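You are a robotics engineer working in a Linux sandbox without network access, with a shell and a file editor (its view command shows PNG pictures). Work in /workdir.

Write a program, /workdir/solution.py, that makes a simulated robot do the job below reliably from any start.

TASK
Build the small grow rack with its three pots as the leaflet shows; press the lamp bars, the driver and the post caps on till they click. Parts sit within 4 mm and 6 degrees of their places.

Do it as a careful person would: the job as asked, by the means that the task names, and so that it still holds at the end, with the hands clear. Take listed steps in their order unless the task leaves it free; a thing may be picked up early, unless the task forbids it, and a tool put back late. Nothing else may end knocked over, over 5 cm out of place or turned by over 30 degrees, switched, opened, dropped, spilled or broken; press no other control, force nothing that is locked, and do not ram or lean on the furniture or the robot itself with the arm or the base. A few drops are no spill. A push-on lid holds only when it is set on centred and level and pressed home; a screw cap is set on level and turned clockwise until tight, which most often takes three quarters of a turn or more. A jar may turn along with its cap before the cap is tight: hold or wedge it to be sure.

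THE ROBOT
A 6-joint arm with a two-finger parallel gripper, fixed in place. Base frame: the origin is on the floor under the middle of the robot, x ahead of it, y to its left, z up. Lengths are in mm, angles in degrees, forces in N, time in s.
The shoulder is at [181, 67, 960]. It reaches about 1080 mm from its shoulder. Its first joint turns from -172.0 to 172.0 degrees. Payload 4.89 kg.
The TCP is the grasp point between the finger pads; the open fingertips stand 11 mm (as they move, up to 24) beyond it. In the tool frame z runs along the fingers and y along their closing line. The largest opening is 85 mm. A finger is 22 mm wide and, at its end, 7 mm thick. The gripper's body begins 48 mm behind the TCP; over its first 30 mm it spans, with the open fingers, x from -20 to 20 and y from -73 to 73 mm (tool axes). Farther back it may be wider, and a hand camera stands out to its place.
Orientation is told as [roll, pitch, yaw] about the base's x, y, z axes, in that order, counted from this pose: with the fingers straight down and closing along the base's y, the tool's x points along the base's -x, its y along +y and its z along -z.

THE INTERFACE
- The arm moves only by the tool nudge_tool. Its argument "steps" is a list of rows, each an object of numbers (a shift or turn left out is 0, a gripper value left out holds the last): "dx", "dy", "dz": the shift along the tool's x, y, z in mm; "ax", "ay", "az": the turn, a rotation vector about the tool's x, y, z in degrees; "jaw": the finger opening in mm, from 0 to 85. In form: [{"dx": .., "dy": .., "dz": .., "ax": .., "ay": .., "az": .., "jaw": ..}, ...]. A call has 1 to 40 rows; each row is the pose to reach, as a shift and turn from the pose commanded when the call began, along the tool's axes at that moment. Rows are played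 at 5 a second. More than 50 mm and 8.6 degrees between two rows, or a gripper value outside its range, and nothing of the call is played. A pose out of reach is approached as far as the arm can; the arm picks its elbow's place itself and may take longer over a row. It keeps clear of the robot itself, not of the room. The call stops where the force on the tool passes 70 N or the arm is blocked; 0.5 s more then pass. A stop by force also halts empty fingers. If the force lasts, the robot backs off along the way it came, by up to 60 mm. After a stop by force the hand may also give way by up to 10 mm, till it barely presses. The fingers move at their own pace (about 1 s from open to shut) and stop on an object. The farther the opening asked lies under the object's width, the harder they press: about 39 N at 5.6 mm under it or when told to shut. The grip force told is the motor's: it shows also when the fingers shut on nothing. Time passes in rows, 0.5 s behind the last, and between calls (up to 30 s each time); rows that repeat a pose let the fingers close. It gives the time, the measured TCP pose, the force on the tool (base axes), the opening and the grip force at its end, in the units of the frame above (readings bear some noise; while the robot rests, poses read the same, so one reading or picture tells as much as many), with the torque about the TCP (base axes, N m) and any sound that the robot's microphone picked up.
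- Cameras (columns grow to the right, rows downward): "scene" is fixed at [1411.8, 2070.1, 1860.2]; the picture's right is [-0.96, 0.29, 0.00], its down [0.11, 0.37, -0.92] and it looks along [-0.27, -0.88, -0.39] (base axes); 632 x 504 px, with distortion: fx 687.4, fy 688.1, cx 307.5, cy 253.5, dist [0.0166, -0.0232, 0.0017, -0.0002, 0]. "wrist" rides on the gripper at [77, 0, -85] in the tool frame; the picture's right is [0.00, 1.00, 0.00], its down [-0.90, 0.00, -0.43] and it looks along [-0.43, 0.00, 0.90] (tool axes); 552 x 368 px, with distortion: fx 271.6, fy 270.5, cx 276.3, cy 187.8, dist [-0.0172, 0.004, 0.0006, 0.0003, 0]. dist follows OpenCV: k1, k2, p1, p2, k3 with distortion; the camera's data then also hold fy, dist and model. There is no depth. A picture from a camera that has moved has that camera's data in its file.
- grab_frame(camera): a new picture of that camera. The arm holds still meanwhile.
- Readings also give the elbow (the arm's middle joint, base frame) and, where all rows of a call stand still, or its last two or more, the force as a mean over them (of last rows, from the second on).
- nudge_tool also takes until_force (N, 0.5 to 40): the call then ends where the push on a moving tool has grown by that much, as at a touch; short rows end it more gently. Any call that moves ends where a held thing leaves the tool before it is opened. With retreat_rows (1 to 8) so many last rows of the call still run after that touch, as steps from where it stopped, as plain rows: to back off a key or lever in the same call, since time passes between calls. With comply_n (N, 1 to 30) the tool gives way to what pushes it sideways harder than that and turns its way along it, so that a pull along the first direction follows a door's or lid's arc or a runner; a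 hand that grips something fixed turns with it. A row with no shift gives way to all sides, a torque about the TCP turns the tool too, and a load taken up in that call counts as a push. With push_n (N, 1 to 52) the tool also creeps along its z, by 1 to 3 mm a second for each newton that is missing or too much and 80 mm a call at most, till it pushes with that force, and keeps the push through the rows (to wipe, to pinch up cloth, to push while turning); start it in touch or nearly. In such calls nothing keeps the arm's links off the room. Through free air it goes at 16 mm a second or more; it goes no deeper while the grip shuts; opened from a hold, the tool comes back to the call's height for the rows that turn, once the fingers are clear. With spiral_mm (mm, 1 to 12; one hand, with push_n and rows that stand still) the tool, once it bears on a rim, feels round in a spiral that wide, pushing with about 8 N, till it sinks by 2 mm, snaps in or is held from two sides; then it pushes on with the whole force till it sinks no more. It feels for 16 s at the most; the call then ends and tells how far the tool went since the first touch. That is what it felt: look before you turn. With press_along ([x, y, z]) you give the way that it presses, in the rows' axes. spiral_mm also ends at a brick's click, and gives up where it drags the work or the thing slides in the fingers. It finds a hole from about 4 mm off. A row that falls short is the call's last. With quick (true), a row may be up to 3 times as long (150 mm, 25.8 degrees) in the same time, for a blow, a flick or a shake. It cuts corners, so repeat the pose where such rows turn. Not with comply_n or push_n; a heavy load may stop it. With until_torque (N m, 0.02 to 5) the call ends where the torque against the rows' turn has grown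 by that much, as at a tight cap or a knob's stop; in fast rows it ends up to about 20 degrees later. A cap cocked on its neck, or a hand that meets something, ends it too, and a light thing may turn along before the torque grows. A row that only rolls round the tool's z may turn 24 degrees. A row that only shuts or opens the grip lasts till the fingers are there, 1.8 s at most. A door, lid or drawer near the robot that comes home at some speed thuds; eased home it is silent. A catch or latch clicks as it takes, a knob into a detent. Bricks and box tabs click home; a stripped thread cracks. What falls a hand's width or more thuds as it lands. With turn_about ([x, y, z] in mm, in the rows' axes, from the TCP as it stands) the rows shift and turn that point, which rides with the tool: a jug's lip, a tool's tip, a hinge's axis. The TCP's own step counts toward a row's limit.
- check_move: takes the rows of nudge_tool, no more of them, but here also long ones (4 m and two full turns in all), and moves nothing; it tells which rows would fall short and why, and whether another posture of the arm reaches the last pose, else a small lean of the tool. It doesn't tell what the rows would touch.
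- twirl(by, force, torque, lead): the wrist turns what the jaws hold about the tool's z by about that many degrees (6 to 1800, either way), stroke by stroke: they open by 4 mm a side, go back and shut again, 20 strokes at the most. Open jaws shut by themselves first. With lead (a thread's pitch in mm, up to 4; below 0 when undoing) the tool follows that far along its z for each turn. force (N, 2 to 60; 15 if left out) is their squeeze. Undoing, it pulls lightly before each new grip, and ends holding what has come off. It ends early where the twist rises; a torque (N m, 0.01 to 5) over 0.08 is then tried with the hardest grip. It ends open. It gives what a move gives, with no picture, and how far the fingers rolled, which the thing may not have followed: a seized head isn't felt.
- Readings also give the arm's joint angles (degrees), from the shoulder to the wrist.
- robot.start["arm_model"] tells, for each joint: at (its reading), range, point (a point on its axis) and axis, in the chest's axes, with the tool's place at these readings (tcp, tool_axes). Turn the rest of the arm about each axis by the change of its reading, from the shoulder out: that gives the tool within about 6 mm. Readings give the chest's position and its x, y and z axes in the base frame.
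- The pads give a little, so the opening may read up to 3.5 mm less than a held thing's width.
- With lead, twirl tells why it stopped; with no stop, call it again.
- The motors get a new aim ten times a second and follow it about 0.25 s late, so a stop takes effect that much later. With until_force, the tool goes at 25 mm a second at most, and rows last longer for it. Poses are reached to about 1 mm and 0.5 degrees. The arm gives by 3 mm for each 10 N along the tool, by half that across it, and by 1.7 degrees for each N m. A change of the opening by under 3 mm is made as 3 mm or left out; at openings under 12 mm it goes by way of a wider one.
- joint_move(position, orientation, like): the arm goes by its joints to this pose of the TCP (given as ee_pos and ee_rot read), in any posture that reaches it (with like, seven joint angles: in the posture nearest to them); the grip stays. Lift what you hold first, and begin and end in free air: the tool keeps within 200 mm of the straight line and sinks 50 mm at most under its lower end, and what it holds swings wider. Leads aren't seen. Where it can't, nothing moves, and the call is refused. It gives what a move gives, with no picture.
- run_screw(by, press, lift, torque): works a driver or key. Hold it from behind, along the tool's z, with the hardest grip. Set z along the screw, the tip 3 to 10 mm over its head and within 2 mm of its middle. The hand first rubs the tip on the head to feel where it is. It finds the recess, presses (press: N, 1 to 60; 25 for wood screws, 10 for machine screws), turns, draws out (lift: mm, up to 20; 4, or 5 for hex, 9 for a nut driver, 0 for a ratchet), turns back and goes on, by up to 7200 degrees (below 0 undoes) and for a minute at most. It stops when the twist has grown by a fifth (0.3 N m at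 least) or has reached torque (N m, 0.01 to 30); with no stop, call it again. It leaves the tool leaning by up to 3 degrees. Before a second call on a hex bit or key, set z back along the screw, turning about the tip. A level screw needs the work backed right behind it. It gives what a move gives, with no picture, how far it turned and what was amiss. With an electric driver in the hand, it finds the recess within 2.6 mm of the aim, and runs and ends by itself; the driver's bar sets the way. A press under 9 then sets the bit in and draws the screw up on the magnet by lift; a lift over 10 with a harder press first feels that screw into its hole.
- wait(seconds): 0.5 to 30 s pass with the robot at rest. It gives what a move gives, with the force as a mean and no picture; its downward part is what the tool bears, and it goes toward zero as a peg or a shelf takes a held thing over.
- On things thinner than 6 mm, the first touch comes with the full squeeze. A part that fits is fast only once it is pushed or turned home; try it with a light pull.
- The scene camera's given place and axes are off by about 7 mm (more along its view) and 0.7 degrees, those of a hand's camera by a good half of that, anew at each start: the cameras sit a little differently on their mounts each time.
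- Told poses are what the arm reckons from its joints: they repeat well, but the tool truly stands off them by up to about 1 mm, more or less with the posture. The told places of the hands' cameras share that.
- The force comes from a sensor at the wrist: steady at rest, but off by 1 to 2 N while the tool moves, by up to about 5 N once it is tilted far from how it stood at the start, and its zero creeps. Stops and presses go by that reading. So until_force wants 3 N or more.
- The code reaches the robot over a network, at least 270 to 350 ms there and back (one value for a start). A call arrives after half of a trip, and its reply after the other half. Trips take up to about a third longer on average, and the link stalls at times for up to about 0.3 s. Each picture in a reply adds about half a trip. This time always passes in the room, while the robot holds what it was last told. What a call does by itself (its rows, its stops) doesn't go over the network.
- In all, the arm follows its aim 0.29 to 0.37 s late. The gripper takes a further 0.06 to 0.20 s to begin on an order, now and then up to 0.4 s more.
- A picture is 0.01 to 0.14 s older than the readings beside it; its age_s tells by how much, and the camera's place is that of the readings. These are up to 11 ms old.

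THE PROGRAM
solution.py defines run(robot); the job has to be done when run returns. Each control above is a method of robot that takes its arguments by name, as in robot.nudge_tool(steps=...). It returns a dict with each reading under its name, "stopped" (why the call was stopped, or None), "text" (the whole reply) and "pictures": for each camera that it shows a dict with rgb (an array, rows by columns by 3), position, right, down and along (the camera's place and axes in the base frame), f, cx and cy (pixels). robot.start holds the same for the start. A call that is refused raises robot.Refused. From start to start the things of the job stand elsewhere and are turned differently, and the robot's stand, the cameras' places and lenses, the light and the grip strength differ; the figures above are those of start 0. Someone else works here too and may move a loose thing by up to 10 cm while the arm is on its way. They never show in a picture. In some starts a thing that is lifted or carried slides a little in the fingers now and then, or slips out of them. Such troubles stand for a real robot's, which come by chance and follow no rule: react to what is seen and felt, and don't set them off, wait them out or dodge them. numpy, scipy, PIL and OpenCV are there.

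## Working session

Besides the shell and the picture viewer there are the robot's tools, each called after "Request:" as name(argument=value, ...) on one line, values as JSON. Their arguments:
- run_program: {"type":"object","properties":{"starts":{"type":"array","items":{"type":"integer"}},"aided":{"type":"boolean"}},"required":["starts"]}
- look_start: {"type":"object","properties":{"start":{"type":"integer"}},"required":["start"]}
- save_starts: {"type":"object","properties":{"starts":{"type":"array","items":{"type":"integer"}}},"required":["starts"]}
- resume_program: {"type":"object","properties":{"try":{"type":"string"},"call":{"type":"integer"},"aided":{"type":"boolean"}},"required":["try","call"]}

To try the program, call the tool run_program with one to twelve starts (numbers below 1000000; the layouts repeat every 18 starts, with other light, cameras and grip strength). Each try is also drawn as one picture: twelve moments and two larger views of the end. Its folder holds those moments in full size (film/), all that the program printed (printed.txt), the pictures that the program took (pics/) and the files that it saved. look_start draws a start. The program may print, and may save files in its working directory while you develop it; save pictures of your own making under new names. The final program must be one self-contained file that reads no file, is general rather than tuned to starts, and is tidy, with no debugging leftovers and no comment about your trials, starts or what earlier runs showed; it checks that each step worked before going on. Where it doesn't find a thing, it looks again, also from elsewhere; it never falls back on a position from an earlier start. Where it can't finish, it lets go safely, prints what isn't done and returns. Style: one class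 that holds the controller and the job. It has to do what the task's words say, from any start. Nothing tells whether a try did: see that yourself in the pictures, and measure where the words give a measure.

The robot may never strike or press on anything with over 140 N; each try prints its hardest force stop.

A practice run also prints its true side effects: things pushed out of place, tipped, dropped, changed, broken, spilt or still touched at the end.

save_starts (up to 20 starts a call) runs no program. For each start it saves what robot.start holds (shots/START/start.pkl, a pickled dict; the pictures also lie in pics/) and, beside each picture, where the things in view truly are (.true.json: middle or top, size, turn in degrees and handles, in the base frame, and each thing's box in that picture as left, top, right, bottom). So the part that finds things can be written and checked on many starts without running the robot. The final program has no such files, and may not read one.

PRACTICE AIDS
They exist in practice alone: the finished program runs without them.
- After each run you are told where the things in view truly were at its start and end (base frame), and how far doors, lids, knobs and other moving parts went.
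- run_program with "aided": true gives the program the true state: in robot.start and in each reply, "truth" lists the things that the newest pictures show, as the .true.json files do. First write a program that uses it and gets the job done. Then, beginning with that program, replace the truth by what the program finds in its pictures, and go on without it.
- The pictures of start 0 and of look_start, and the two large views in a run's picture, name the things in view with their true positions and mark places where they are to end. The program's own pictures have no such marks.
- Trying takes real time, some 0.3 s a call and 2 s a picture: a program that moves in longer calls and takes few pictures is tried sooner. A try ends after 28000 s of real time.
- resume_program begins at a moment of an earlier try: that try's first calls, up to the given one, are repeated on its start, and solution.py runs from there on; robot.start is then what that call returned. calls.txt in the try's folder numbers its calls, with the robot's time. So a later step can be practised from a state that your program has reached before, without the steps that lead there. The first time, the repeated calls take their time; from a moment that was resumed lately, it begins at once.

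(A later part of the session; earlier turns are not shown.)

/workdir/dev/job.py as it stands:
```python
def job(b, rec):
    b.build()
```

```bash
cd /workdir; wc -l src/*.py; cat dev/build.sh; cat src/a_head.py
```

```text
  448 src/a_head.py
  272 src/b_motion.py
  204 src/c_vision.py
  124 src/d_setup.py
  181 src/e_find.py
  287 src/f_handle.py
  124 src/g_job.py
    4 src/z_run.py
 1644 total
#!/bin/bash
# dev/build.sh [final|jobfile]
cd /workdir
if [ "$1" = final ]; then cat src/[a-z]_*.py | grep -v '^ *dbg(' > solution.py
else cat src/[a-z]_*.py dev/tail.py ${1:-dev/job.py} > solution.py; fi
python3 -c "import solution"
"""Builds the small grow rack: tray, pots, posts, collars, lamp frame, lamp bars, driver and caps.

Poses are 4 x 4 matrices in mm. A part's frame has its origin under its middle, x along its length
and z up. The rack's frame lies on the mat under the base shelf, x to the right as the robot sees it
and y away from the robot.
"""
from contextlib import suppress
from functools import lru_cache
from itertools import islice
from types import SimpleNamespace

import cv2
import numpy as np
from scipy.fft import fft2, ifft2
from scipy.ndimage import gaussian_filter, maximum_filter
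from scipy.spatial.transform import Rotation

X, Y, Z = np.eye(3)


def shift(x=0.0, y=0.0, z=0.0):
    pose = np.eye(4)
    pose[:3, 3] = x, y, z
    return pose


def turn(axis, degrees=1.0):
    pose = np.eye(4)
    pose[:3, :3] = cv2.Rodrigues(np.asarray(axis, float) * np.radians(degrees))[0]
    return pose


def inverse(pose):
    return np.linalg.inv(pose)


def apply(pose, points):
    return np.asarray(points, float) @ pose[:3, :3].T + pose[:3, 3]


def carry(pose, balls):
    """Moves rows of position and radius."""
    return np.c_[apply(pose, balls[:, :3]), balls[:, 3]]


def rotation_vector(pose):
    return Rotation.from_matrix(pose[:3, :3]).as_rotvec(degrees=True)


def cross(a, b):
    return np.array([a[1] * b[2] - a[2] * b[1], a[2] * b[0] - a[0] * b[2], a[0] * b[1] - a[1] * b[0]])


def heading(vector):
    return np.degrees(np.arctan2(vector[1], vector[0]))


def angle(a, b):
    return np.degrees(np.arctan2(np.linalg.norm(cross(a, b)), np.dot(a, b)))


def ramp(value, low, high):
    return np.clip((value - low) / (high - low), 0, 1)


def box(x0, x1, y0, y1, z0, z1):
    return np.array([(x, y, z) for x in (x0, x1) for y in (y0, y1) for z in (z0, z1)], float)


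def rounded(half_x, half_y, radius, z):
    """Points round a level rectangle with rounded corners, anticlockwise."""
    a = np.radians(np.arange(7.5, 360, 15))
    c, s = np.cos(a), np.sin(a)
    return np.c_[radius * c + np.sign(c) * (half_x - radius), radius * s + np.sign(s) * (half_y - radius),
                 np.full(len(a), float(z))]


def pillow(half_x, half_y, height, radius):
    """Points on a box that is rounded all over."""
    insets = [(radius * (1 - np.cos(a)), radius * (1 - np.sin(a))) for a in np.radians([0, 45, 90])]
    return np.vstack([rounded(half_x - side, half_y - side, radius - side, z)
                      for side, up in insets for z in (up, height - up)])


def lathe(*profile):
    """Points on a round body, from (radius, height) pairs."""
    return np.vstack([rounded(r, r, r, z) for r, z in profile])


def edge(start, end, count, sign=0):
    """Samples of a straight edge as rows of point, direction and sign (1: its left side is the brighter)."""
    start, end = np.array(start, float), np.array(end, float)
    along = (np.arange(count)[:, None] + 0.5) / count
    direction = (end - start) / np.linalg.norm(end - start)
    return np.c_[start + along * (end - start), np.tile([*direction, sign], (count, 1))]


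def circle(x, y, z, radius, sign=0, count=12):
    a = np.linspace(0, 2 * np.pi, count, endpoint=False)
    c, s, one = np.cos(a), np.sin(a), np.ones(count)
    return np.c_[x + radius * c, y + radius * s, z * one, -s, c, 0 * one, sign * one]


def tip_length(opening):
    """How far the fingertips stand beyond the TCP."""
    return 11 + 0.93 * (np.sqrt(57.15 ** 2 - (opening / 2 - 4.9) ** 2) - 43)


def finger_solids(opening):
    """Convex pieces of both fingers in the tool's frame."""
    tip, half = tip_length(opening), opening / 2
    pieces = [box(-11, 11, half, half + 7.5, tip - 38, tip),
              np.vstack([box(-11, 11, half + 7, half + 8, tip - 38, tip - 16),
                         box(-14, 14, half + 2, half + 31, tip - 56, tip - 44)]),
              np.vstack([box(-20, 20, half + 1, half + 15, tip - 50, tip - 40), box(-20, 20, 5, 20, -85, -70)]),
              np.vstack([box(-14, 14, half + 18, half + 31, tip - 56, tip - 44), box(-14, 14, 30, 66, -90, -62)])]
    return pieces + [piece * [1, -1, 1] for piece in pieces]


def block(x0, x1, y0, y1, z0, z1, radius=0.0, pose=np.eye(4)):
    """An obstacle: a box with rounded upright edges, as (pose of its middle, half sizes, radius)."""
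    low, high = np.minimum([x0, y0, z0], [x1, y1, z1]), np.maximum([x0, y0, z0], [x1, y1, z1])
    return pose @ shift(*(low + high) / 2), (high - low) / 2, radius


def disc(radius, z0, z1, x=0.0, y=0.0):
    return block(x - radius, x + radius, y - radius, y + radius, z0, z1, radius)


def skin(blocks):
    """Points all over some blocks, as rows of position and radius."""
    points = []
    for pose, half, radius in blocks:
        grid = np.meshgrid(*(np.linspace(-h, h, int(2 * h / 12) + 2) for h in half))
        grid = np.stack(grid, -1).reshape(-1, 3)
        grid = grid[(abs(grid) > half - 0.01).any(1)]
        corner = np.maximum(abs(grid[:, :2]) - half[:2] + radius, 0)
        beyond = 1 - radius / np.maximum(np.linalg.norm(corner, axis=1, keepdims=True), radius + 1e-6)
        grid[:, :2] -= np.sign(grid[:, :2]) * corner * beyond
        points.append(apply(pose, grid))
    return np.pad(np.vstack(points), ((0, 0), (0, 1)))


@lru_cache(64)
def hand_balls(opening):
    """The fingers, the gripper and its camera as rows of position and radius in the tool's frame."""
    tip, half = tip_length(opening), opening / 2
    side = [(x, half + y, tip - z, 0) for x in (-11, -5.5, 0, 5.5, 11) for y in (0, 7.5) for z in (0, 7, 14, 22)]
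    side += [(x, half + 3.7, tip - z, 0) for x in (-11, 11) for z in (2, 4.5, 9.5, 12, 16.5, 19)]
    side += [(x, half + y, tip - z, 8) for x in (-6, 6) for y, z in ((7, 33), (14, 42), (23, 51), (8, 50))]
    side += [(0, 22, -70, 20), (0, 46, -72, 20), (0, half / 2 + 32, tip - 68, 16), (80, 12, -98, 22)]
    side += [(-45, 12, -87, 8), (-45, 12, -103, 8), (-50, 13, -128, 11), (-50, 13, -148, 11)]
    middle = [(0, 0, -70, 20), (0, 0, -112, 42), (0, 0, -150, 46), (0, 0, -195, 46), (50, 0, -118, 22),
              (-42, 0, -90, 11), (-48, 0, -132, 13)]
    return np.vstack([side, np.array(side) * [1, -1, 1, 1], middle])


def oblong(half_x, half_y, z, sign=0, share=1.0, pitch=4):
    """Samples of the middle share of the edges of a level rectangle, anticlockwise."""
    corners = np.array([(half_x, -half_y, z), (half_x, half_y, z), (-half_x, half_y, z), (-half_x, -half_y, z)])
    halves = (np.roll(corners, -1, 0) - corners) / 2
    return np.vstack([edge(a + half * (1 - share), a + half * (1 + share), int(2 * np.linalg.norm(half) / pitch), sign)
                      for a, half in zip(corners, halves)])


def stack(blocks):
    return [np.array(column) for column in zip(*blocks)]


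def grips(width, low, tilts=(0, -8, 8, -16, 16, -24, 24), place=np.eye(4), cost=0.0):
    """Ways to take a part from its top and across y, at some tilts about y, with the pads down to the height low."""
    return [SimpleNamespace(width=width, cost=cost + abs(tilt) / 15, play=None,
                            pose=place @ shift(z=low + 11 * abs(np.sin(np.radians(tilt)))) @ turn(Y, tilt) @ DOWN
                            @ shift(z=-tip_length(width))) for tilt in tilts]


def slanting_grips(width, height, bites, slants=(35, 45, 55), place=np.eye(4)):
    """Ways to take a part so that it can be tipped about y, the fingertips a bite beyond a point on its axis."""
    return [SimpleNamespace(width=width, cost=3 + (bites[0] - bite) / 2, play=(0.8, 0.2, 1, 0.3, 1.5, 0.3),
                            pose=place @ shift(z=height) @ turn(Y, sign * slant) @ DOWN
                            @ shift(z=bite - tip_length(width)))
            for bite in bites for slant in slants for sign in ((1, -1) if slant % 180 else (1,))]


def attitudes(tilts, span=1, step=1):
    """For each angle that a part may be tipped over by, its orientations as it faces any way."""
    return [[turn(Z, yaw) @ turn(X, tilt) for yaw in range(0, span, step)] for tilt in tilts]


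def face(middle, along, across, marked=False, contrast=0.15, dots=False):
    """A patch that is or isn't marked with ribs (or with coloured dots); along x across points out of the part."""
    a, b = np.meshgrid(np.linspace(-1, 1, 101), np.linspace(-1, 1, 15))
    normal = cross(along, across)
    return SimpleNamespace(points=middle + a[..., None] * along + b[..., None] * across, dots=dots,
                           normal=normal / np.linalg.norm(normal), sign=1 if marked else -1, contrast=contrast)


def long_faces(half_x, half_y, height):
    """The ribbed top and the plain long sides of a box."""
    x, y, z, middle = half_x * X, (half_y - 3.5) * Y, (height / 2 - 3.5) * Z, height / 2 * Z
    return [face(2 * middle, x, y, True), face(middle - half_y * Y, x, z), face(middle + half_y * Y, x, -z)]


def make_shape(colour, solids, blocks, height, edges=(), turns=2, **more):
    """What the program knows of a kind of part.

    solids, edges, faces: what the camera sees of it; veil: what hides some of that; blocks: what the hand must avoid.
    turns: in so many turns about z it looks the same; rolls: turns about x that look nearly the same.
    area, attitudes: how much of its colour a small part shows (mm2) and how it may lie; plan: the edges of a long
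    part as seen from above; sure: the share of its edges that must be seen.
    grips: for building it in; spare_grips: for moving or righting it; rests: tilts to leave it at, the best first.
    bridges: whether it stands steady across the mat's edge; slides, swings, play: how it may slip in the fingers.
    """
    points = skin(blocks)
    length = max(points[:, 0].max() - 15, 0)
    usual = dict(lids=(), faces=(), veil=None, plan_colour=None, area=None, sure=0.5, rolls=(), attitudes=[np.eye(4)],
                 grips=[], spare_grips=[], rests=(0,), bridges=False,
                 slides=(3, 6, 9), swings=(-12, 12), play=(0.3, 0.3, 0.5, 0.3, 0.5, 0.3),
                 core=np.linspace((-length, 0, height / 2), (length, 0, height / 2), 9))
    shape = SimpleNamespace(
        colour=colour, solids=solids, blocks=blocks, skin=points, hull=points[:, :3], height=height,
        size=np.ptp(points, axis=0).max(), middle=np.array([0, 0, height / 2]), edges=list(edges),
        turns=[turn(Z, 360 * k / turns) for k in range(turns)], **{**usual, **more})
    for grip in shape.grips + shape.spare_grips:
        x, _, z = apply(inverse(grip.pose), shape.hull).T
        grip.slant = angle(grip.pose[:3, 2], -Z)
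        grip.hover = tip_length(grip.width) - z[abs(x) < 18].min() + 10
    return shape


def tray_shape():
    walls = [block(-112.5, 112.5, s * 40, s * 42.5, 0, 20) for s in (-1, 1)]
    walls += [block(s * 110, s * 112.5, -42.5, 42.5, 0, 20) for s in (-1, 1)]
    return make_shape("lime", [np.vstack([rounded(110.6, 40.3, 5, 0), rounded(112.5, 42.5, 5, 20)])],
                      walls + [block(-111, 111, -41, 41, 0, 4)], 20, plan=oblong(113, 43, 14), plan_colour="lime",
                      sure=0.45, grips=grips(2.5, 6, place=shift(y=-41)) + grips(2.5, 6, place=shift(y=41)),
                      swings=(-6, 6), play=(0.5, 0.5, 2, 3, 2, 0.5))


def pot_shape(colour):
    plants = block(-21, 21, -21, 21, 48, 68)
    steps = [block(-half, half, -half, half, 10.5 * k, 10.5 * (k + 1), 4)
             for k, half in enumerate((22, 23.3, 24.6, 26))]
    return make_shape(colour, [np.vstack([rounded(21, 21, 4, 0), rounded(26, 26, 4, 42)])],
                      steps + [block(-25, 25, -25, 25, 42, 66, 4)], 42, turns=4, veil=stack([plants]),
                      lids=[(Z, oblong(24.4, 24.4, 42, -1, 0.85, 2))], area=(150, 9000), sure=0.2,
                      attitudes=attitudes([0], 90, 10) + attitudes([83.2], 360, 15), grips=grips(52, 22),
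                      spare_grips=slanting_grips(52, 32, (14, 10), (35, 45, 55, 83)), slides=(4, 8, 12, 16))


def post_shape():
    return make_shape("chrome", [lathe((6, 0), (6, 174)), lathe((9, 133), (9, 136))],
                      [disc(6, 0, 174), disc(9, 133, 137)], 174, turns=24,
                      lids=[(Z, circle(0, 0, 174, 5.8, count=30)), (Z, circle(0, 0, 136, 9, count=40))],
                      core=np.linspace(40 * Z, 160 * Z, 9), plan=oblong(87, 4.5, 11), plan_colour="chrome",
                      attitudes=[turn(Y, 88.7)], rolls=(180,),
                      faces=[face(z * Z + 6 * out, 4 * cross(Z, out), 7 * Z, z > 87)
                             for z in (134.5, 39.5) for out in (X, Y, -X, -Y)],
                      grips=grips(12, 141) + slanting_grips(12, 90, (-1, -2.5), (40, 45, 50)),
                      spare_grips=slanting_grips(12, 90, (5,), (90,)),
                      slides=range(3, 31, 3), swings=(), play=(0.1, 0.1, 1, 0.05, 0.05, 0.05))


def collar_shape():
    return make_shape("black", [lathe((13.5, 0), (13.5, 3.5)), lathe((11.5, 3.5), (9.2, 20.7))],
                      [disc(13.5, 0, 3.5), disc(10.8, 3.5, 21)], 21, turns=24, area=(250, 1500), sure=0.45,
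                      lids=[(Z, circle(0, 0, 20.7, 6.5, -1))],
                      attitudes=attitudes([0, 180]) + attitudes([30, 101.7], 360, 30), grips=grips(22, 5.5),
                      spare_grips=(slanting_grips(21, 13, (1, -1)) + slanting_grips(27, 2, (6, 4), (125, 135, 145))
                                   + slanting_grips(27, 2, (8,), (100, 180))),
                      rests=(0, 101.7))


def frame_shape():
    solids, edges = [], []
    blocks = [block(-96, 96, -18.5, 18.5, 16, 19)]
    for s in (-1, 1):
        solids.append(box(30.8, 33.3, -18.3, 18.3, 19, 25) * [s, 1, 1])
        edges.append(edge((s * 114, -18, 19), (s * 114, 18, 19), 6))
        blocks += [block(s * 96, s * 114, -60, 60, 16, 25), block(s * 15, s * 33, -18.5, 18.5, 19, 25),
                   block(-135, 135, s * 60.3, s * 63.7, 2, 18), block(s * 133.3, s * 136.7, -62, 62, 2, 18)]
        for k in (-1, 1):
            solids += [wall * [s, k, 1] for wall in (
                box(15.2, 33.3, 15.8, 18.3, 19, 25), box(110.7, 113.2, 22.7, 49.3, 19, 25),
                box(97.2, 113.2, 46.8, 49.3, 19, 25), box(97.2, 113.2, 22.7, 25.2, 19, 25))]
            edges += [edge((s * 36, k * 18.5, 19), (s * 92, k * 18.5, 19), 12),
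                      edge((s * 96, k * 22, 19), (s * 96, k * 56, 19), 6),
                      edge((s * 98, k * 60, 19), (s * 112, k * 60, 19), 3),
                      circle(s * 135, k * 62, 19, 13.8), circle(s * 135, k * 62, 19, 10.1)]
            blocks.append(disc(15, 0, 19, s * 135, k * 62))
    rails = [edge((-115, y, 19), (115, y, 19), 12) for y in (-62, 62)]
    return make_shape("black", solids, blocks, 25, edges, plan=np.vstack(edges + rails), sure=0.4,
                      grips=grips(37, 3), spare_grips=grips(66.6, 19.3, range(-32, 33, 8), turn(Z, 90)), bridges=True,
                      swings=(-14, -6, 6, 14), play=(0.5, 0.3, 1, 0.5, 2, 0.3))


def bar_shape():
    sides = [shift(z=8) @ turn(X, roll) for roll in (90, -90)]
    lids = [(Z, oblong(109.8, 9.8, 15.2, 1))]
    for side in sides:
        rim = oblong(109.8, 7.8, 10, 1)
        lids.append((side[:3, 2], np.c_[apply(side, rim[:, :3]), rim[:, 3:6] @ side[:3, :3].T, rim[:, 6]]))
    lamps = [face(0 * Z, 85 * X, -6.5 * Y, True, 0.2, True), face(16 * Z, 85 * X, 6.5 * Y, False, 0.2, True)]
    return make_shape("pale", [pillow(110, 10, 16, 1.1)], [block(-110, 110, -10, 10, 0, 16)], 16,
                      lids=lids, plan=oblong(110, 10.5, 16), plan_colour="white",
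                      attitudes=[np.eye(4), turn(X, 90)], faces=long_faces(85, 10, 16) + lamps, rolls=(90, 180, 270),
                      grips=grips(20, 3) + grips(20, 7.5, cost=1) + grips(20, 9.5, (0,), cost=3),
                      spare_grips=grips(16, 2.5, place=sides[0]) + grips(16, 2.5, place=sides[1]), rests=(0, 40, -40),
                      swings=(-6, 6), play=(0.3, 0.3, 1, 0.5, 1, 0.3))


def driver_shape():
    return make_shape("yellow", [pillow(30, 15, 28, 2.6)], [block(-30, 30, -15, 15, 0, 28)], 28, area=(700, 6000),
                      attitudes=attitudes([0], 180, 10) + [[turn(Z, yaw) @ turn(Y, 90) for yaw in range(0, 90, 10)]],
                      faces=long_faces(24, 15, 28) + [face(0 * Z, 24 * X, -11.5 * Y)], rolls=(90, 180, 270),
                      grips=grips(60, 8, place=turn(Z, 90)) + grips(30, 9) + grips(30, 17.5, cost=2),
                      spare_grips=(slanting_grips(60, 14, (4, 1), (35, 45, 55, 90, 125, 135, 145, 180), turn(Z, 90))
                                   + slanting_grips(30, 14, (3,), (35, 45, 55, 90))
                                   + slanting_grips(28, 0, (5,), (0, 180), shift(z=14) @ turn(X, 90))),
                      rests=(0, 90, -90), slides=(4, 8, 12, 16))


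def cap_shape():
    return make_shape("green", [lathe((9.8, 0), (9.8, 15.8), (8.3, 17.3))], [disc(10, 0, 17)], 17, turns=24,
                      area=(120, 1100), attitudes=attitudes([0]) + attitudes([30], 360, 30) + attitudes([90], 180, 20),
                      faces=[face(0 * Z, 2 * X, -8 * Y, True, 0.35), face(17.3 * Z, 2 * X, 8 * Y, False, 0.35)],
                      rolls=(180,), grips=grips(19.6, 3),
                      spare_grips=(slanting_grips(19.6, 8.6, (1, -0.5, -2), (35, 45, 55, 125, 135, 145))
                                   + slanting_grips(19.6, 12, (-1,), (45, 55))
                                   + slanting_grips(19.6, 8.6, (5.5,), (180,))
                                   + [grip for z in (8.6, 4.6, 12.6) for grip in slanting_grips(19.6, z, (5.5,), (90,))]
                                   + slanting_grips(17.3, 0, (6, 3), (0,), shift(z=8.6) @ turn(X, 90))
                                   + slanting_grips(17.3, 0, (6, 3), (0,), shift(z=8.6) @ turn(X, -90))),
                      rests=(0, 90))


def base_shape():
    corners = np.array([(122.4, -59, 24), (122.4, 59, 24), (-122.4, 59, 24), (-122.4, -59, 24)])
    edges = [edge(0.9 * a + 0.1 * b, 0.1 * a + 0.9 * b, 20, 1) for a, b in zip(corners, np.roll(corners, -1, 0))]
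    blocks = [block(-137, 137, -64, 64, 0, 24)]
    for x, y in SOCKETS:
        edges += [circle(x, y, 32.3, 11.8), circle(x, y, 30.2, 6.4, -1)]
        blocks.append(disc(12.5, 0, 32.5, x, y))
    return make_shape("white", [], blocks, 24, edges)


DOWN = turn(Y, 180)
SOCKETS = ((135, 62), (135, -62), (-135, 62), (-135, -62))
HOLDER = ((-215, -130), (-215, -65), (-215, 0), (-215, 65))
MAT = (-437, 445, -223, 107)
BENCH = (-760, 720, -262, 440)
PLAN = (-760, 720, -310, 330)
BENCH_LEVEL = -8
CEILING = 400
PAN_RANGE = (-106, 30)
# Where to try a part that doesn't go in (x, y), and how much higher than expected it may then sit.
PROBES = ((0, 0, 0), (0, 0, 1.5), (0, 2.2, 0), (0, -2.2, 0), (2.2, 0, 0), (-2.2, 0, 0), (0, 0, 2.5))
ATTEMPTS = 7
USUAL_MAT_HEIGHT = 748
MAT_COLOUR = np.array([95, 122, 160])

# Soft limits (none, full, full, none) of hue, saturation and value, once the mat has MAT_COLOUR.
COLOURS = {
    "lime": ((88, 93, 108, 116), (0.55, 0.75, 2, 3), (30, 50, 999, 1000)),
    "green": ((108, 116, 148, 165), (0.25, 0.38, 0.8, 0.9), (25, 45, 999, 1000)),
    "yellow": ((36, 41, 62, 68), (0.4, 0.58, 2, 3), (60, 90, 999, 1000)),
    "orange": ((-15, -3, 34, 40), (0.15, 0.35, 2, 3), (45, 70, 999, 1000)),
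    "purple": ((255, 268, 296, 310), (0.3, 0.42, 2, 3), (25, 40, 999, 1000)),
    "blue": ((216, 220, 240, 250), (0.55, 0.68, 2, 3), (25, 40, 999, 1000)),
    "black": (None, (-2, -1, 0.55, 0.75), (-2, -1, 55, 135)),
    "white": (None, (-2, -1, 0.12, 0.25), (135, 215, 999, 1000)),
    "pale": (None, (-2, -1, 0.2, 0.32), (70, 110, 999, 1000)),
    "mat": ((195, 205, 222, 232), (0.15, 0.25, 0.55, 0.65), (45, 70, 999, 1000)),
}

SHAPES = {"base": base_shape(), "tray": tray_shape(), "kale pot": pot_shape("orange"),
          "shiso pot": pot_shape("purple"), "radish pot": pot_shape("blue"), "post": post_shape(),
          "collar": collar_shape(), "frame": frame_shape(), "bar": bar_shape(), "driver": driver_shape(),
          "cap": cap_shape()}
PARTS = {"frame": 1, "tray": 1, "kale pot": 1, "shiso pot": 1, "radish pot": 1, "bar": 2, "driver": 1, "collar": 4,
         "cap": 4, "post": 4}

HOLDER_LOOK = ((-215, -35, 70), 340, 160, 30)
# Where to look (x, y, heading of the look) for parts that the first survey has missed.
FURTHER_LOOKS = (((330, -80, 170), (130, 110, 160), (-130, 110, 160), (-330, -80, 10)),
                 ((-170, 90, 20), (0, -200, 0), (170, 90, 20), (520, -60, 20), (-520, -60, 160)))

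# What stands fast round the rack: bench, mat, post holder, the two rests of the lamp bars, wall shelf.
STATION = ([block(*BENCH, -50, BENCH_LEVEL), block(*MAT, -20, 0), block(-230, -200, -152, 87, 0, 25)]
           + [block(x - 4, x + 4, -200, -114.5, 0, 7) for x in (-70, 70)]
           + [block(-900, 900, 30, 500, 610, 700)])
FINISHED_RACK = [block(-150, 150, -77, 77, 0, 200)]
# Where parts may stand as long as they haven't been seen.
UNCHARTED = [block(*BENCH[:2], BENCH[2], -80, 0, 75), block(170, 720, -80, 130, 0, 75),
             block(-760, -170, -80, 130, 0, 75), block(-230, -200, -145, 80, 0, 185)]


def step(name, carrier, place, entry, clicks=False):
    """A step of the leaflet: a kind of part, the step whose part carries it, and its place on that part.

    entry is the height over its place at which the part may meet a rim.
    """
    return SimpleNamespace(name=name, carrier=carrier, place=place, entry=entry, clicks=clicks)


LEAFLET = {
    "tray": step("tray", "base", shift(z=24), 6),
    "kale pot": step("kale pot", "tray", shift(-74, 0, 4), 20),
    "shiso pot": step("shiso pot", "tray", shift(0, 0, 4), 20),
    "radish pot": step("radish pot", "tray", shift(74, 0, 4), 20),
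    **{f"post {k + 1}": step("post", "base", shift(x, y, 6), 27) for k, (x, y) in enumerate(SOCKETS)},
    **{f"collar {k + 1}": step("collar", f"post {k + 1}", shift(z=137), 38) for k in range(4)},
    "frame": step("frame", "base", shift(z=145.5), 35),
    **{f"bar {k + 1}": step("bar", "frame", shift(0, y, 19), 6, True) for k, y in enumerate((36, -36))},
    "driver": step("driver", "frame", shift(z=19), 6, True),
    **{f"cap {k + 1}": step("cap", "frame", shift(x, y, 24.5), 10.5, True) for k, (x, y) in enumerate(SOCKETS)},
}


class RackBuilder:
    """The controller and the job."""

    Failed = type("Failed", (Exception,), {})

    def __init__(self, robot):
        self.robot = robot
        self.reading = robot.start
        self.world = np.eye(4)
        self.commanded = self.tool
        self.jaw = 85.0
        self.clicked = False
        self.doubt = 1.0
        self.parts = []
        self.base = self.add_part("base", np.eye(4), built_in=True)
        self.done = {"base": self.base}
        self.uncharted = UNCHARTED
        self.background = [block(*BENCH[:2], 130, 440, 0, 250)]
        self.held = None
        self.strictness = 1.0
        self.phantoms = []
        self.snags = []
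        self.gain = np.ones(3)
        self.mount_error = np.eye(4)
        self.finger_margin = 25
        picture = robot.start["pictures"]["wrist"]
        self.mount = inverse(self.tool) @ self.camera_pose(picture)
        self.links = self.measure_arm(robot.start["arm_model"], robot.start["chest position"])
```

```bash
cd /workdir; cat src/b_motion.py src/g_job.py src/z_run.py
```

```text
    # ---------------------------------------------------------------- the arm

    @property
    def tool(self):
        """The measured pose of the TCP."""
        pose = shift(*self.reading["ee_pos"])
        pose[:3, :3] = Rotation.from_euler("xyz", self.reading["ee_rot"], degrees=True).as_matrix()
        return self.world @ pose @ DOWN

    @property
    def aim(self):
        """The commanded pose of the TCP, from which rows count."""
        return self.world @ self.commanded

    @property
    def force(self):
        return self.world[:3, :3] @ self.reading["wrist_force"]

    @staticmethod
    def measure_arm(model, chest):
        """The arm's axis and link lengths."""
        point, axis = np.array(model["point"]), np.array(model["axis"])
        flat = point - np.outer(point @ axis[1], axis[1])
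        wrist = point[6] + axis[6] * ((point[5] - point[6]) @ axis[6])
        side = (wrist - point[0]) @ axis[1]
        return SimpleNamespace(
            foot=point[0] + chest, upper=np.linalg.norm(flat[3] - flat[1]), fore=np.linalg.norm(flat[4] - flat[3]),
            side=side, link=abs((wrist - point[4]) @ axis[5]), hand=np.linalg.norm(wrist - model["tcp"]))

    def posture(self, pose, reserve=10):
        """The arm's links for a pose of the TCP, as rows of position and radius; None if it is out of reach."""
        arm, pose = self.links, inverse(self.world) @ pose
        wrist = pose[:3, 3] - arm.hand * pose[:3, 2] - arm.foot
        spread = np.hypot(*wrist[:2])
        if spread < 270 or pose[2, 2] > -0.35:
            return None
        pan = np.arctan2(wrist[1], wrist[0]) - np.arcsin(arm.side / spread)
        if not PAN_RANGE[0] < np.degrees(pan) < PAN_RANGE[1]:
            return None
        out, across = np.array([np.cos(pan), np.sin(pan), 0]), np.array([-np.sin(pan), np.cos(pan), 0])
        link = cross(pose[:3, 2], across)
        link /= np.linalg.norm(link)
        corner = wrist - arm.link * link
        end = corner - arm.side * across
        span = np.linalg.norm(end)
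        roll = np.degrees(np.arctan2(-link @ pose[:3, 1], -link @ pose[:3, 0]))
        if not 200 < span < arm.upper + arm.fore - reserve or abs(roll) > 169:
            return None
        lift = (np.arctan2(end[2], end @ out)
                + np.arccos((span ** 2 + arm.upper ** 2 - arm.fore ** 2) / (2 * span * arm.upper)))
        elbow = arm.upper * (np.cos(lift) * out + np.sin(lift) * Z)
        joints = [wrist, (wrist + corner) / 2, corner, (corner + end) / 2, *np.linspace(end, elbow, 7)]
        return np.c_[apply(self.world, np.array(joints) + arm.foot), np.full(len(joints), 58.0)]

    def lean_and_twist(self, pose):
        """An orientation as a lean from straight down and a twist, counted the way that the wrist can go."""
        axis = cross(-Z, pose[:3, 2])
        lean = axis / (np.linalg.norm(axis) + 1e-9) * angle(-Z, pose[:3, 2])
        twist = heading((turn(-lean) @ pose @ DOWN)[:3, 0])
        wrist = pose[:3, 3] - self.links.hand * pose[:3, 2] - apply(self.world, self.links.foot)
        middle = heading(wrist) - np.degrees(np.arcsin(min(1.0, self.links.side / np.hypot(*wrist[:2]))))
        return np.array([*lean, middle + (twist - middle + 180) % 360 - 180])

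    def between(self, start, end, step, degrees=7.5):
        """Poses along a straight move, without its start."""
        a, b = self.lean_and_twist(start), self.lean_and_twist(end)
        turning = np.linalg.norm(b[:3] - a[:3]) + abs(b[3] - a[3])
        count = int(max(np.linalg.norm(end[:3, 3] - start[:3, 3]) / step, turning / degrees)) + 1
        poses = []
        for k in np.arange(1, count + 1) / count:
            mixed = a + k * (b - a)
            poses.append(shift(*(start + k * (end - start))[:3, 3]) @ turn(mixed[:3]) @ turn(Z, mixed[3]) @ DOWN)
        return poses

    def call(self, control, **arguments):
        try:
            return control(**arguments)
        except self.robot.Refused as refusal:
            raise self.Failed(f"a call was refused ({refusal})") from refusal

    def play(self, poses, **options):
        """Sends poses as rows. Tells whether all of them were played."""
        while poses:
            origin = self.aim
            steps = [inverse(origin) @ pose for pose in poses[:40]]
            rows = [dict(zip(("dx", "dy", "dz", "ax", "ay", "az", "jaw"),
                             map(float, (*step[:3, 3], *rotation_vector(step), self.jaw)))) for step in steps]
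            self.note(self.call(self.robot.nudge_tool, steps=rows, **options))
            self.commanded = inverse(self.world) @ poses[len(rows) - 1]
            if self.reading["stopped"]:
                on_line = "row's line" in self.reading["stopped"]
                self.commanded = inverse(self.world) @ (self.nearest_on([origin, *poses[:40]], self.tool)
                                                        if on_line else self.tool)
                self.doubt = 3.0
                return False
            poses = poses[40:]
        return True

    @staticmethod
    def nearest_on(path, pose):
        """The pose on a path that lies nearest to a pose."""
        poses = np.concatenate([np.linspace(a, b, 21) for a, b in zip(path, path[1:])])
        best = poses[np.argmin(np.linalg.norm((poses - pose)[:, :3] * [50, 50, 50, 1], axis=(1, 2)))].copy()
        best[:3, :3] = Rotation.from_matrix(best[:3, :3]).as_matrix()
        return best

    def note(self, reading):
        self.reading = reading
        self.clicked |= any(line.startswith("heard") and ("snap" in line or "click" in line)
                            for line in reading["text"].splitlines())

    def move(self, *stops, step=45.0):
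        """Goes through free air by straight lines, pausing at each corner."""
        poses, start = [], self.aim
        for stop in stops:
            poses += self.between(start, stop, step) + [stop]
            start = stop
        if not self.play(poses):
            raise self.Failed(self.reading["stopped"].split(";")[0])
        if np.linalg.norm(self.tool[:3, 3] - self.aim[:3, 3]) > 8:
            self.commanded, self.doubt = inverse(self.world) @ self.tool, 10.0
            raise self.Failed("the arm fell short of a pose")
        self.track_aim()

    def track_aim(self):
        """The commanded pose isn't told, so its estimate is drawn toward where the free tool comes to rest."""
        share, error = self.doubt / (self.doubt + 1), inverse(self.aim) @ self.tool
        self.commanded = self.commanded @ shift(*error[:3, 3] * share) @ turn(rotation_vector(error), share)
        self.doubt = share + 0.05

    def feel(self, way, limit, step=2.0):
        """Shifts the tool slowly until it is pushed back with limit N. Tells whether it met something."""
        start = self.aim
        if self.play(self.between(start, shift(*way) @ start, step), until_force=limit):
            return False
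        if "as much as was asked" not in self.reading["stopped"]:
            raise self.Failed(self.reading["stopped"].split(";")[0])
        return True

    def set_jaw(self, opening):
        opening = float(np.clip(opening, 0, 85))
        if opening != self.jaw:
            self.jaw = opening
            self.play([self.aim] * 2)

    # ---------------------------------------------------------------- keeping clear

    def obstacles(self, without=(), extra=None):
        """The blocks of the station, of the parts and (unless extra is given) of uncharted space, stacked."""
        blocks = STATION + self.background + (self.uncharted if extra is None else extra)
        for part in self.parts:
            if part is not self.held and not any(part is other for other in without):
                blocks += [(part.pose @ pose, half, radius) for pose, half, radius in part.shape.blocks]
        return stack(blocks)

    @staticmethod
    def gaps(balls, obstacles):
        """How far each ball (a row of position and radius) is from the obstacles, up to 30 mm."""
        poses, halves, radii = obstacles
        middle = balls[:, :3].mean(0)
        size = (np.linalg.norm(balls[:, :3] - middle, axis=1) + balls[:, 3]).max()
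        gaps = abs(np.einsum("mi,mij->mj", middle - poses[:, :3, 3], poses[:, :3, :3])) - halves
        near = np.linalg.norm(np.maximum(gaps, 0), axis=1) < size + 30
        if not near.any():
            return np.full(len(balls), 30.0)
        poses, halves, radii = poses[near], halves[near], radii[near, None]
        q = abs((balls[:, :3] - poses[:, None, :3, 3]) @ poses[:, :3, :3]) - halves[:, None]
        x, y, z = q[..., 0] + radii, q[..., 1] + radii, q[..., 2]
        flat = np.hypot(np.maximum(x, 0), np.maximum(y, 0)) + np.minimum(np.maximum(x, y), 0) - radii
        gaps = np.hypot(np.maximum(flat, 0), np.maximum(z, 0)) + np.minimum(np.maximum(flat, z), 0)
        return np.minimum(30.0, gaps.min(0) - balls[:, 3])

    def clearance(self, balls, obstacles):
        return self.gaps(balls, obstacles).min()

    @staticmethod
    def hidden(points, eye, obstacles):
        """For each point, whether an obstacle stands between it and the eye."""
        poses, halves, radii = obstacles
        halves = (halves - np.c_[radii, radii, 0 * radii] * 0.12)[:, None]
        starts = (points - poses[:, None, :3, 3]) @ poses[:, :3, :3]
        ways = (eye - points) @ poses[:, :3, :3] + 1e-9
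        a, b = (-halves - starts) / ways, (halves - starts) / ways
        skip = 3 / np.linalg.norm(eye - points, axis=1)
        return (np.maximum(np.minimum(a, b).max(2), skip) < np.minimum(np.maximum(a, b).min(2), 1)).any(0)

    def room(self, pose, balls, obstacles):
        """The clearance of the arm and of balls that ride with the tool; far below 0 if out of reach."""
        arm = self.posture(pose, 6)
        if arm is None:
            return -999.0
        return min(self.clearance(carry(pose, balls), obstacles), self.clearance(arm, obstacles))

    def rise(self, pose, balls, obstacles):
        """Poses that lift the tool step by step, giving way to obstacles and to the limit of the arm's reach."""
        def ease(pose):
            return min(self.room(pose, balls, obstacles), 22) - 30 * (self.posture(pose, 12) is None)

        path = [pose]
        while path[-1][2, 3] < CEILING:
            best = shift(z=12) @ path[-1]
            if ease(best) < 22:
                sides = [shift(*apply(turn(Z, way), size * X)) @ best for size in (5, 12) for way in range(0, 360, 45)]
                best = max([best, *sides], key=lambda pose: ease(pose) - 0.1 * np.linalg.norm((pose - best)[:3, 3]))
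            path.append(best)
        return path

    @staticmethod
    def corners(path):
        """The poses at which a path bends or ends."""
        path = [b for a, b in zip([0, *path], path) if not np.allclose(a, b, atol=0.01)]
        return [b for a, b, c in zip(path, path[1:], path[2:]) if not np.allclose(b - a, c - b, atol=0.01)] + path[-1:]

    def routes(self, start, goal, balls, obstacles):
        """Lists of stops from one pose to another, the shortest first. They cross well above all loose parts."""
        tallest = max([0] + [part.shape.hull[:, 2].max() for part in self.loose()
                             if part.name != "post" and part is not self.held])
        lowest = tallest + 10 + max(np.max(balls[:, 3] - balls[:, :3] @ end[2, :3]) for end in (start, goal))
        lower_end = min(start[2, 3], goal[2, 3])
        if lower_end > lowest or np.linalg.norm((goal - start)[:2, 3]) < 30:
            yield [goal]
        rises, routes = [self.rise(end, balls, obstacles) for end in (start, goal)], []
        for height in np.arange(max(lowest, lower_end), CEILING, 24):
            up, down = (self.corners([pose for pose in path if pose[2, 3] < height + 12] or path[:1]) for path in rises)
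            detours = [[]]
            for y in (-130, -220):
                first, last = (shift(y=min(0.0, y - pose[1, 3])) @ pose for pose in (up[-1], down[-1]))
                detours += [[first], [last], [first, last]]
                detours += [[first, shift(x) @ last, shift(x) @ down[-1]] for x in (-70, 70)]
                detours += [[shift(x) @ up[-1], shift(x) @ first, last] for x in (-70, 70)]
            routes += [[start, *up, *detour, *down[::-1], goal] for detour in detours]
        routes.sort(key=lambda route: np.sum(np.linalg.norm(np.diff(route, axis=0)[:, :3, 3], axis=1) + 10))
        yield from map(self.corners, routes)

    def find_route(self, goal):
        """Stops that lead to a pose over or round whatever is in the way, with what the hand holds, or None."""
        start, obstacles = self.aim, self.obstacles()
        balls = hand_balls(self.reading["width"])
        if self.held:
            balls = np.vstack([balls, carry(self.held.grip, self.held.shape.skin)])
        ends = [(end[:3, 3], self.clearance(carry(end, balls), obstacles) if end is start and self.posture(end) is None
                 else self.room(end, balls, obstacles)) for end in (start, goal)]
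        if ends[1][1] <= 0:
            return None
        known = {}

        def lack(a, b):
            """By how much a stretch comes too near to things; near the route's ends it may be as near as they are."""
            key, worst = a.tobytes() + b.tobytes(), 0.0
            for pose in () if key in known else self.between(a, b, 15, 6):
                wanted = min(20.0, *(room - 1 + (0.12 - min(room, 0) / 60) * np.linalg.norm(pose[:3, 3] - at)
                                     for at, room in ends))
                worst = max(worst, (wanted - self.room(pose, balls, obstacles)) / max(wanted, 2))
                if worst > 0.75:
                    break
            return known.setdefault(key, worst)

        best, least = None, 0.75
        for route in self.routes(start, goal, balls, obstacles):
            stretches = list(zip((start, *route), route))
            if all(lack(*stretch) < least for stretch in stretches):
                best, least = route, max(lack(*stretch) for stretch in stretches) - 0.1
                if least < 0:
                    break
        return best

    def travel(self, goal):
        route = self.find_route(goal)
        if route is None:
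            raise self.Failed("no free way for the arm")
        self.move(*route, step=30 if self.held else 45)

    # ---------------------------------------------------------------- the job

    def relay(self, part):
        """Moves a part to where it is better to take, righting it as far as one grip can. Tells whether it could."""
        plan = self.plan_relay(part)
        if plan:
            self.pick(part, plan)
            self.put_down(plan.end)
            self.let_go(plan.release)
        return bool(plan)

    def tidy(self):
        """Moves the small parts that the growing rack would shut in."""
        self.survey()
        for part in self.loose("cap") + self.loose("driver") + self.loose("collar"):
            if part.pose[1, 3] > -110 and abs(part.pose[0, 3]) < 220 and not self.handy(part, part.pose):
                self.inspect(part)
                if not self.handy(part, part.pose):
                    self.relay(part)

    def free_hand(self):
        """Puts back what the hand still holds, or else sets it down where it is, and draws the fingers away."""
        part = self.held
        if part:
            try:
                self.check_hold()
                if part.name == "post" and part.plan.start[2, 2] > 0.9:
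                    self.insert(part.plan.start, 25)
                else:
                    self.put_down(part.plan.start)
            except self.Failed:
                if self.reading["width"] > part.width / 2:
                    self.feel(-max(self.aim[2, 3], 1) * Z, 4, 3)
        self.held = None
        self.set_jaw(part.plan.opening if part else max(self.jaw, self.reading["width"] + 6))
        balls, obstacles = hand_balls(self.reading["width"]), self.obstacles(extra=[])
        away = self.aim @ shift(z=-25)
        if self.room(away, balls, obstacles) > min(self.room(self.aim, balls, obstacles), 10) - 1:
            self.move(away, step=10)
        self.move(*self.corners([pose for k, pose in enumerate(self.rise(self.aim, balls, obstacles))
                                 if k < 3 or pose[2, 3] < 170]), step=25)

    def fetch(self, step, goal):
        """Takes a part for a step, after righting it or bringing it within reach if need be. Gives the plan."""
        if not self.loose(step.name):
            self.phantoms = []
            raise self.Failed(f"no {step.name} is to be seen")
        part = min(self.loose(step.name), key=lambda part: np.linalg.norm(part.pose[:2, 3] - goal[:2, 3]))
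        for _ in range(5):
            self.inspect(part)
            takes = self.takes(part.shape, part.pose, part.shape.grips, self.obstacles([part]))
            plan = self.plan(part, takes, [goal], step.entry + 25)
            if plan:
                self.pick(part, plan)
                return plan
            if not self.relay(part):
                break
        raise self.Failed(f"the {step.name} can't be taken")

    def confirm(self, part, goal):
        """Checks in new pictures that a part sits in its place, and follows the base shelf if it has been nudged."""
        shape = part.shape
        views = self.look_round(shape, goal)
        base, met = self.fit(views, self.base.shape, self.base.pose, (1, 1, 0.01, 0.01, 0.01, 0.5))
        dbg('BASE', base, met)
        if met > 0.6:
            self.base.pose = base
        spread = (0.6, 0.6, 1, 0.4, 0.4, 0.01) if part.name == "post" else (1.5, 1.5, 0.7, 0.1, 0.1, 2)
        seated, met = self.fit(views, shape, goal, spread)
        other, other_met = self.fit(views, shape, part.pose, (4, 4, 4, 6, 6, 4), (10, 6, 4, 3, 3))
        dbg('CHECK', part.name, goal, seated, met, other, other_met)
        part.pose = other if other_met > met + 0.2 else seated
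        if (max(met, other_met) < 0.6 * shape.sure or angle(part.pose[:3, 2], Z) > 5
                or np.linalg.norm(apply(part.pose, shape.middle) - apply(goal, shape.middle)) > 3.5):
            raise self.Failed(f"the {part.name} doesn't sit in its place")

    def build_in(self, step):
        """Does a step of the leaflet and gives the part that it took."""
        self.survey()
        carrier = self.done[step.carrier].pose
        goal = (carrier if carrier[0, 0] > 0 else carrier @ turn(Z, 180)) @ step.place
        dbg('=====', step.name, goal)
        plan = self.fetch(step, goal)
        part = self.held
        self.insert(plan.end, step.entry, step.clicks)
        self.let_go(plan.release)
        if step.clicks and self.clicked:
            part.pose = plan.end
        else:
            self.confirm(part, plan.end)
            if step.clicks:
                self.press_home(part)
        part.built_in = True
        return part

    def persist(self, action, *arguments):
        """Does something; after a mishap it frees the hand and tries again, with everything to be found anew."""
        for attempt in range(1, ATTEMPTS + 1):
            self.strictness = 1.06 - 0.06 * attempt
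            try:
                return action(*arguments)
            except self.Failed as trouble:
                dbg('TROUBLE', trouble)
                with suppress(self.Failed):
                    self.free_hand()
                self.uncharted = UNCHARTED
                if attempt == ATTEMPTS:
                    raise
                print(f"Trying again: {trouble}.")
        return None

    def build(self):
        try:
            self.persist(self.calibrate)
            for label, step in LEAFLET.items():
                if label in ("tray", "post 1", "frame"):
                    with suppress(self.Failed):
                        self.persist(self.tidy)
                self.done[label] = self.persist(self.build_in, step)
            print("The rack is built.")
        except self.Failed as trouble:
            print(f"Stopped: {trouble}. Not done: {', '.join(label for label in LEAFLET if label not in self.done)}.")
        with suppress(self.Failed):
            self.look_at(100 * Z, 330, 90, 40)


def run(robot):
    RackBuilder(robot).build()
```

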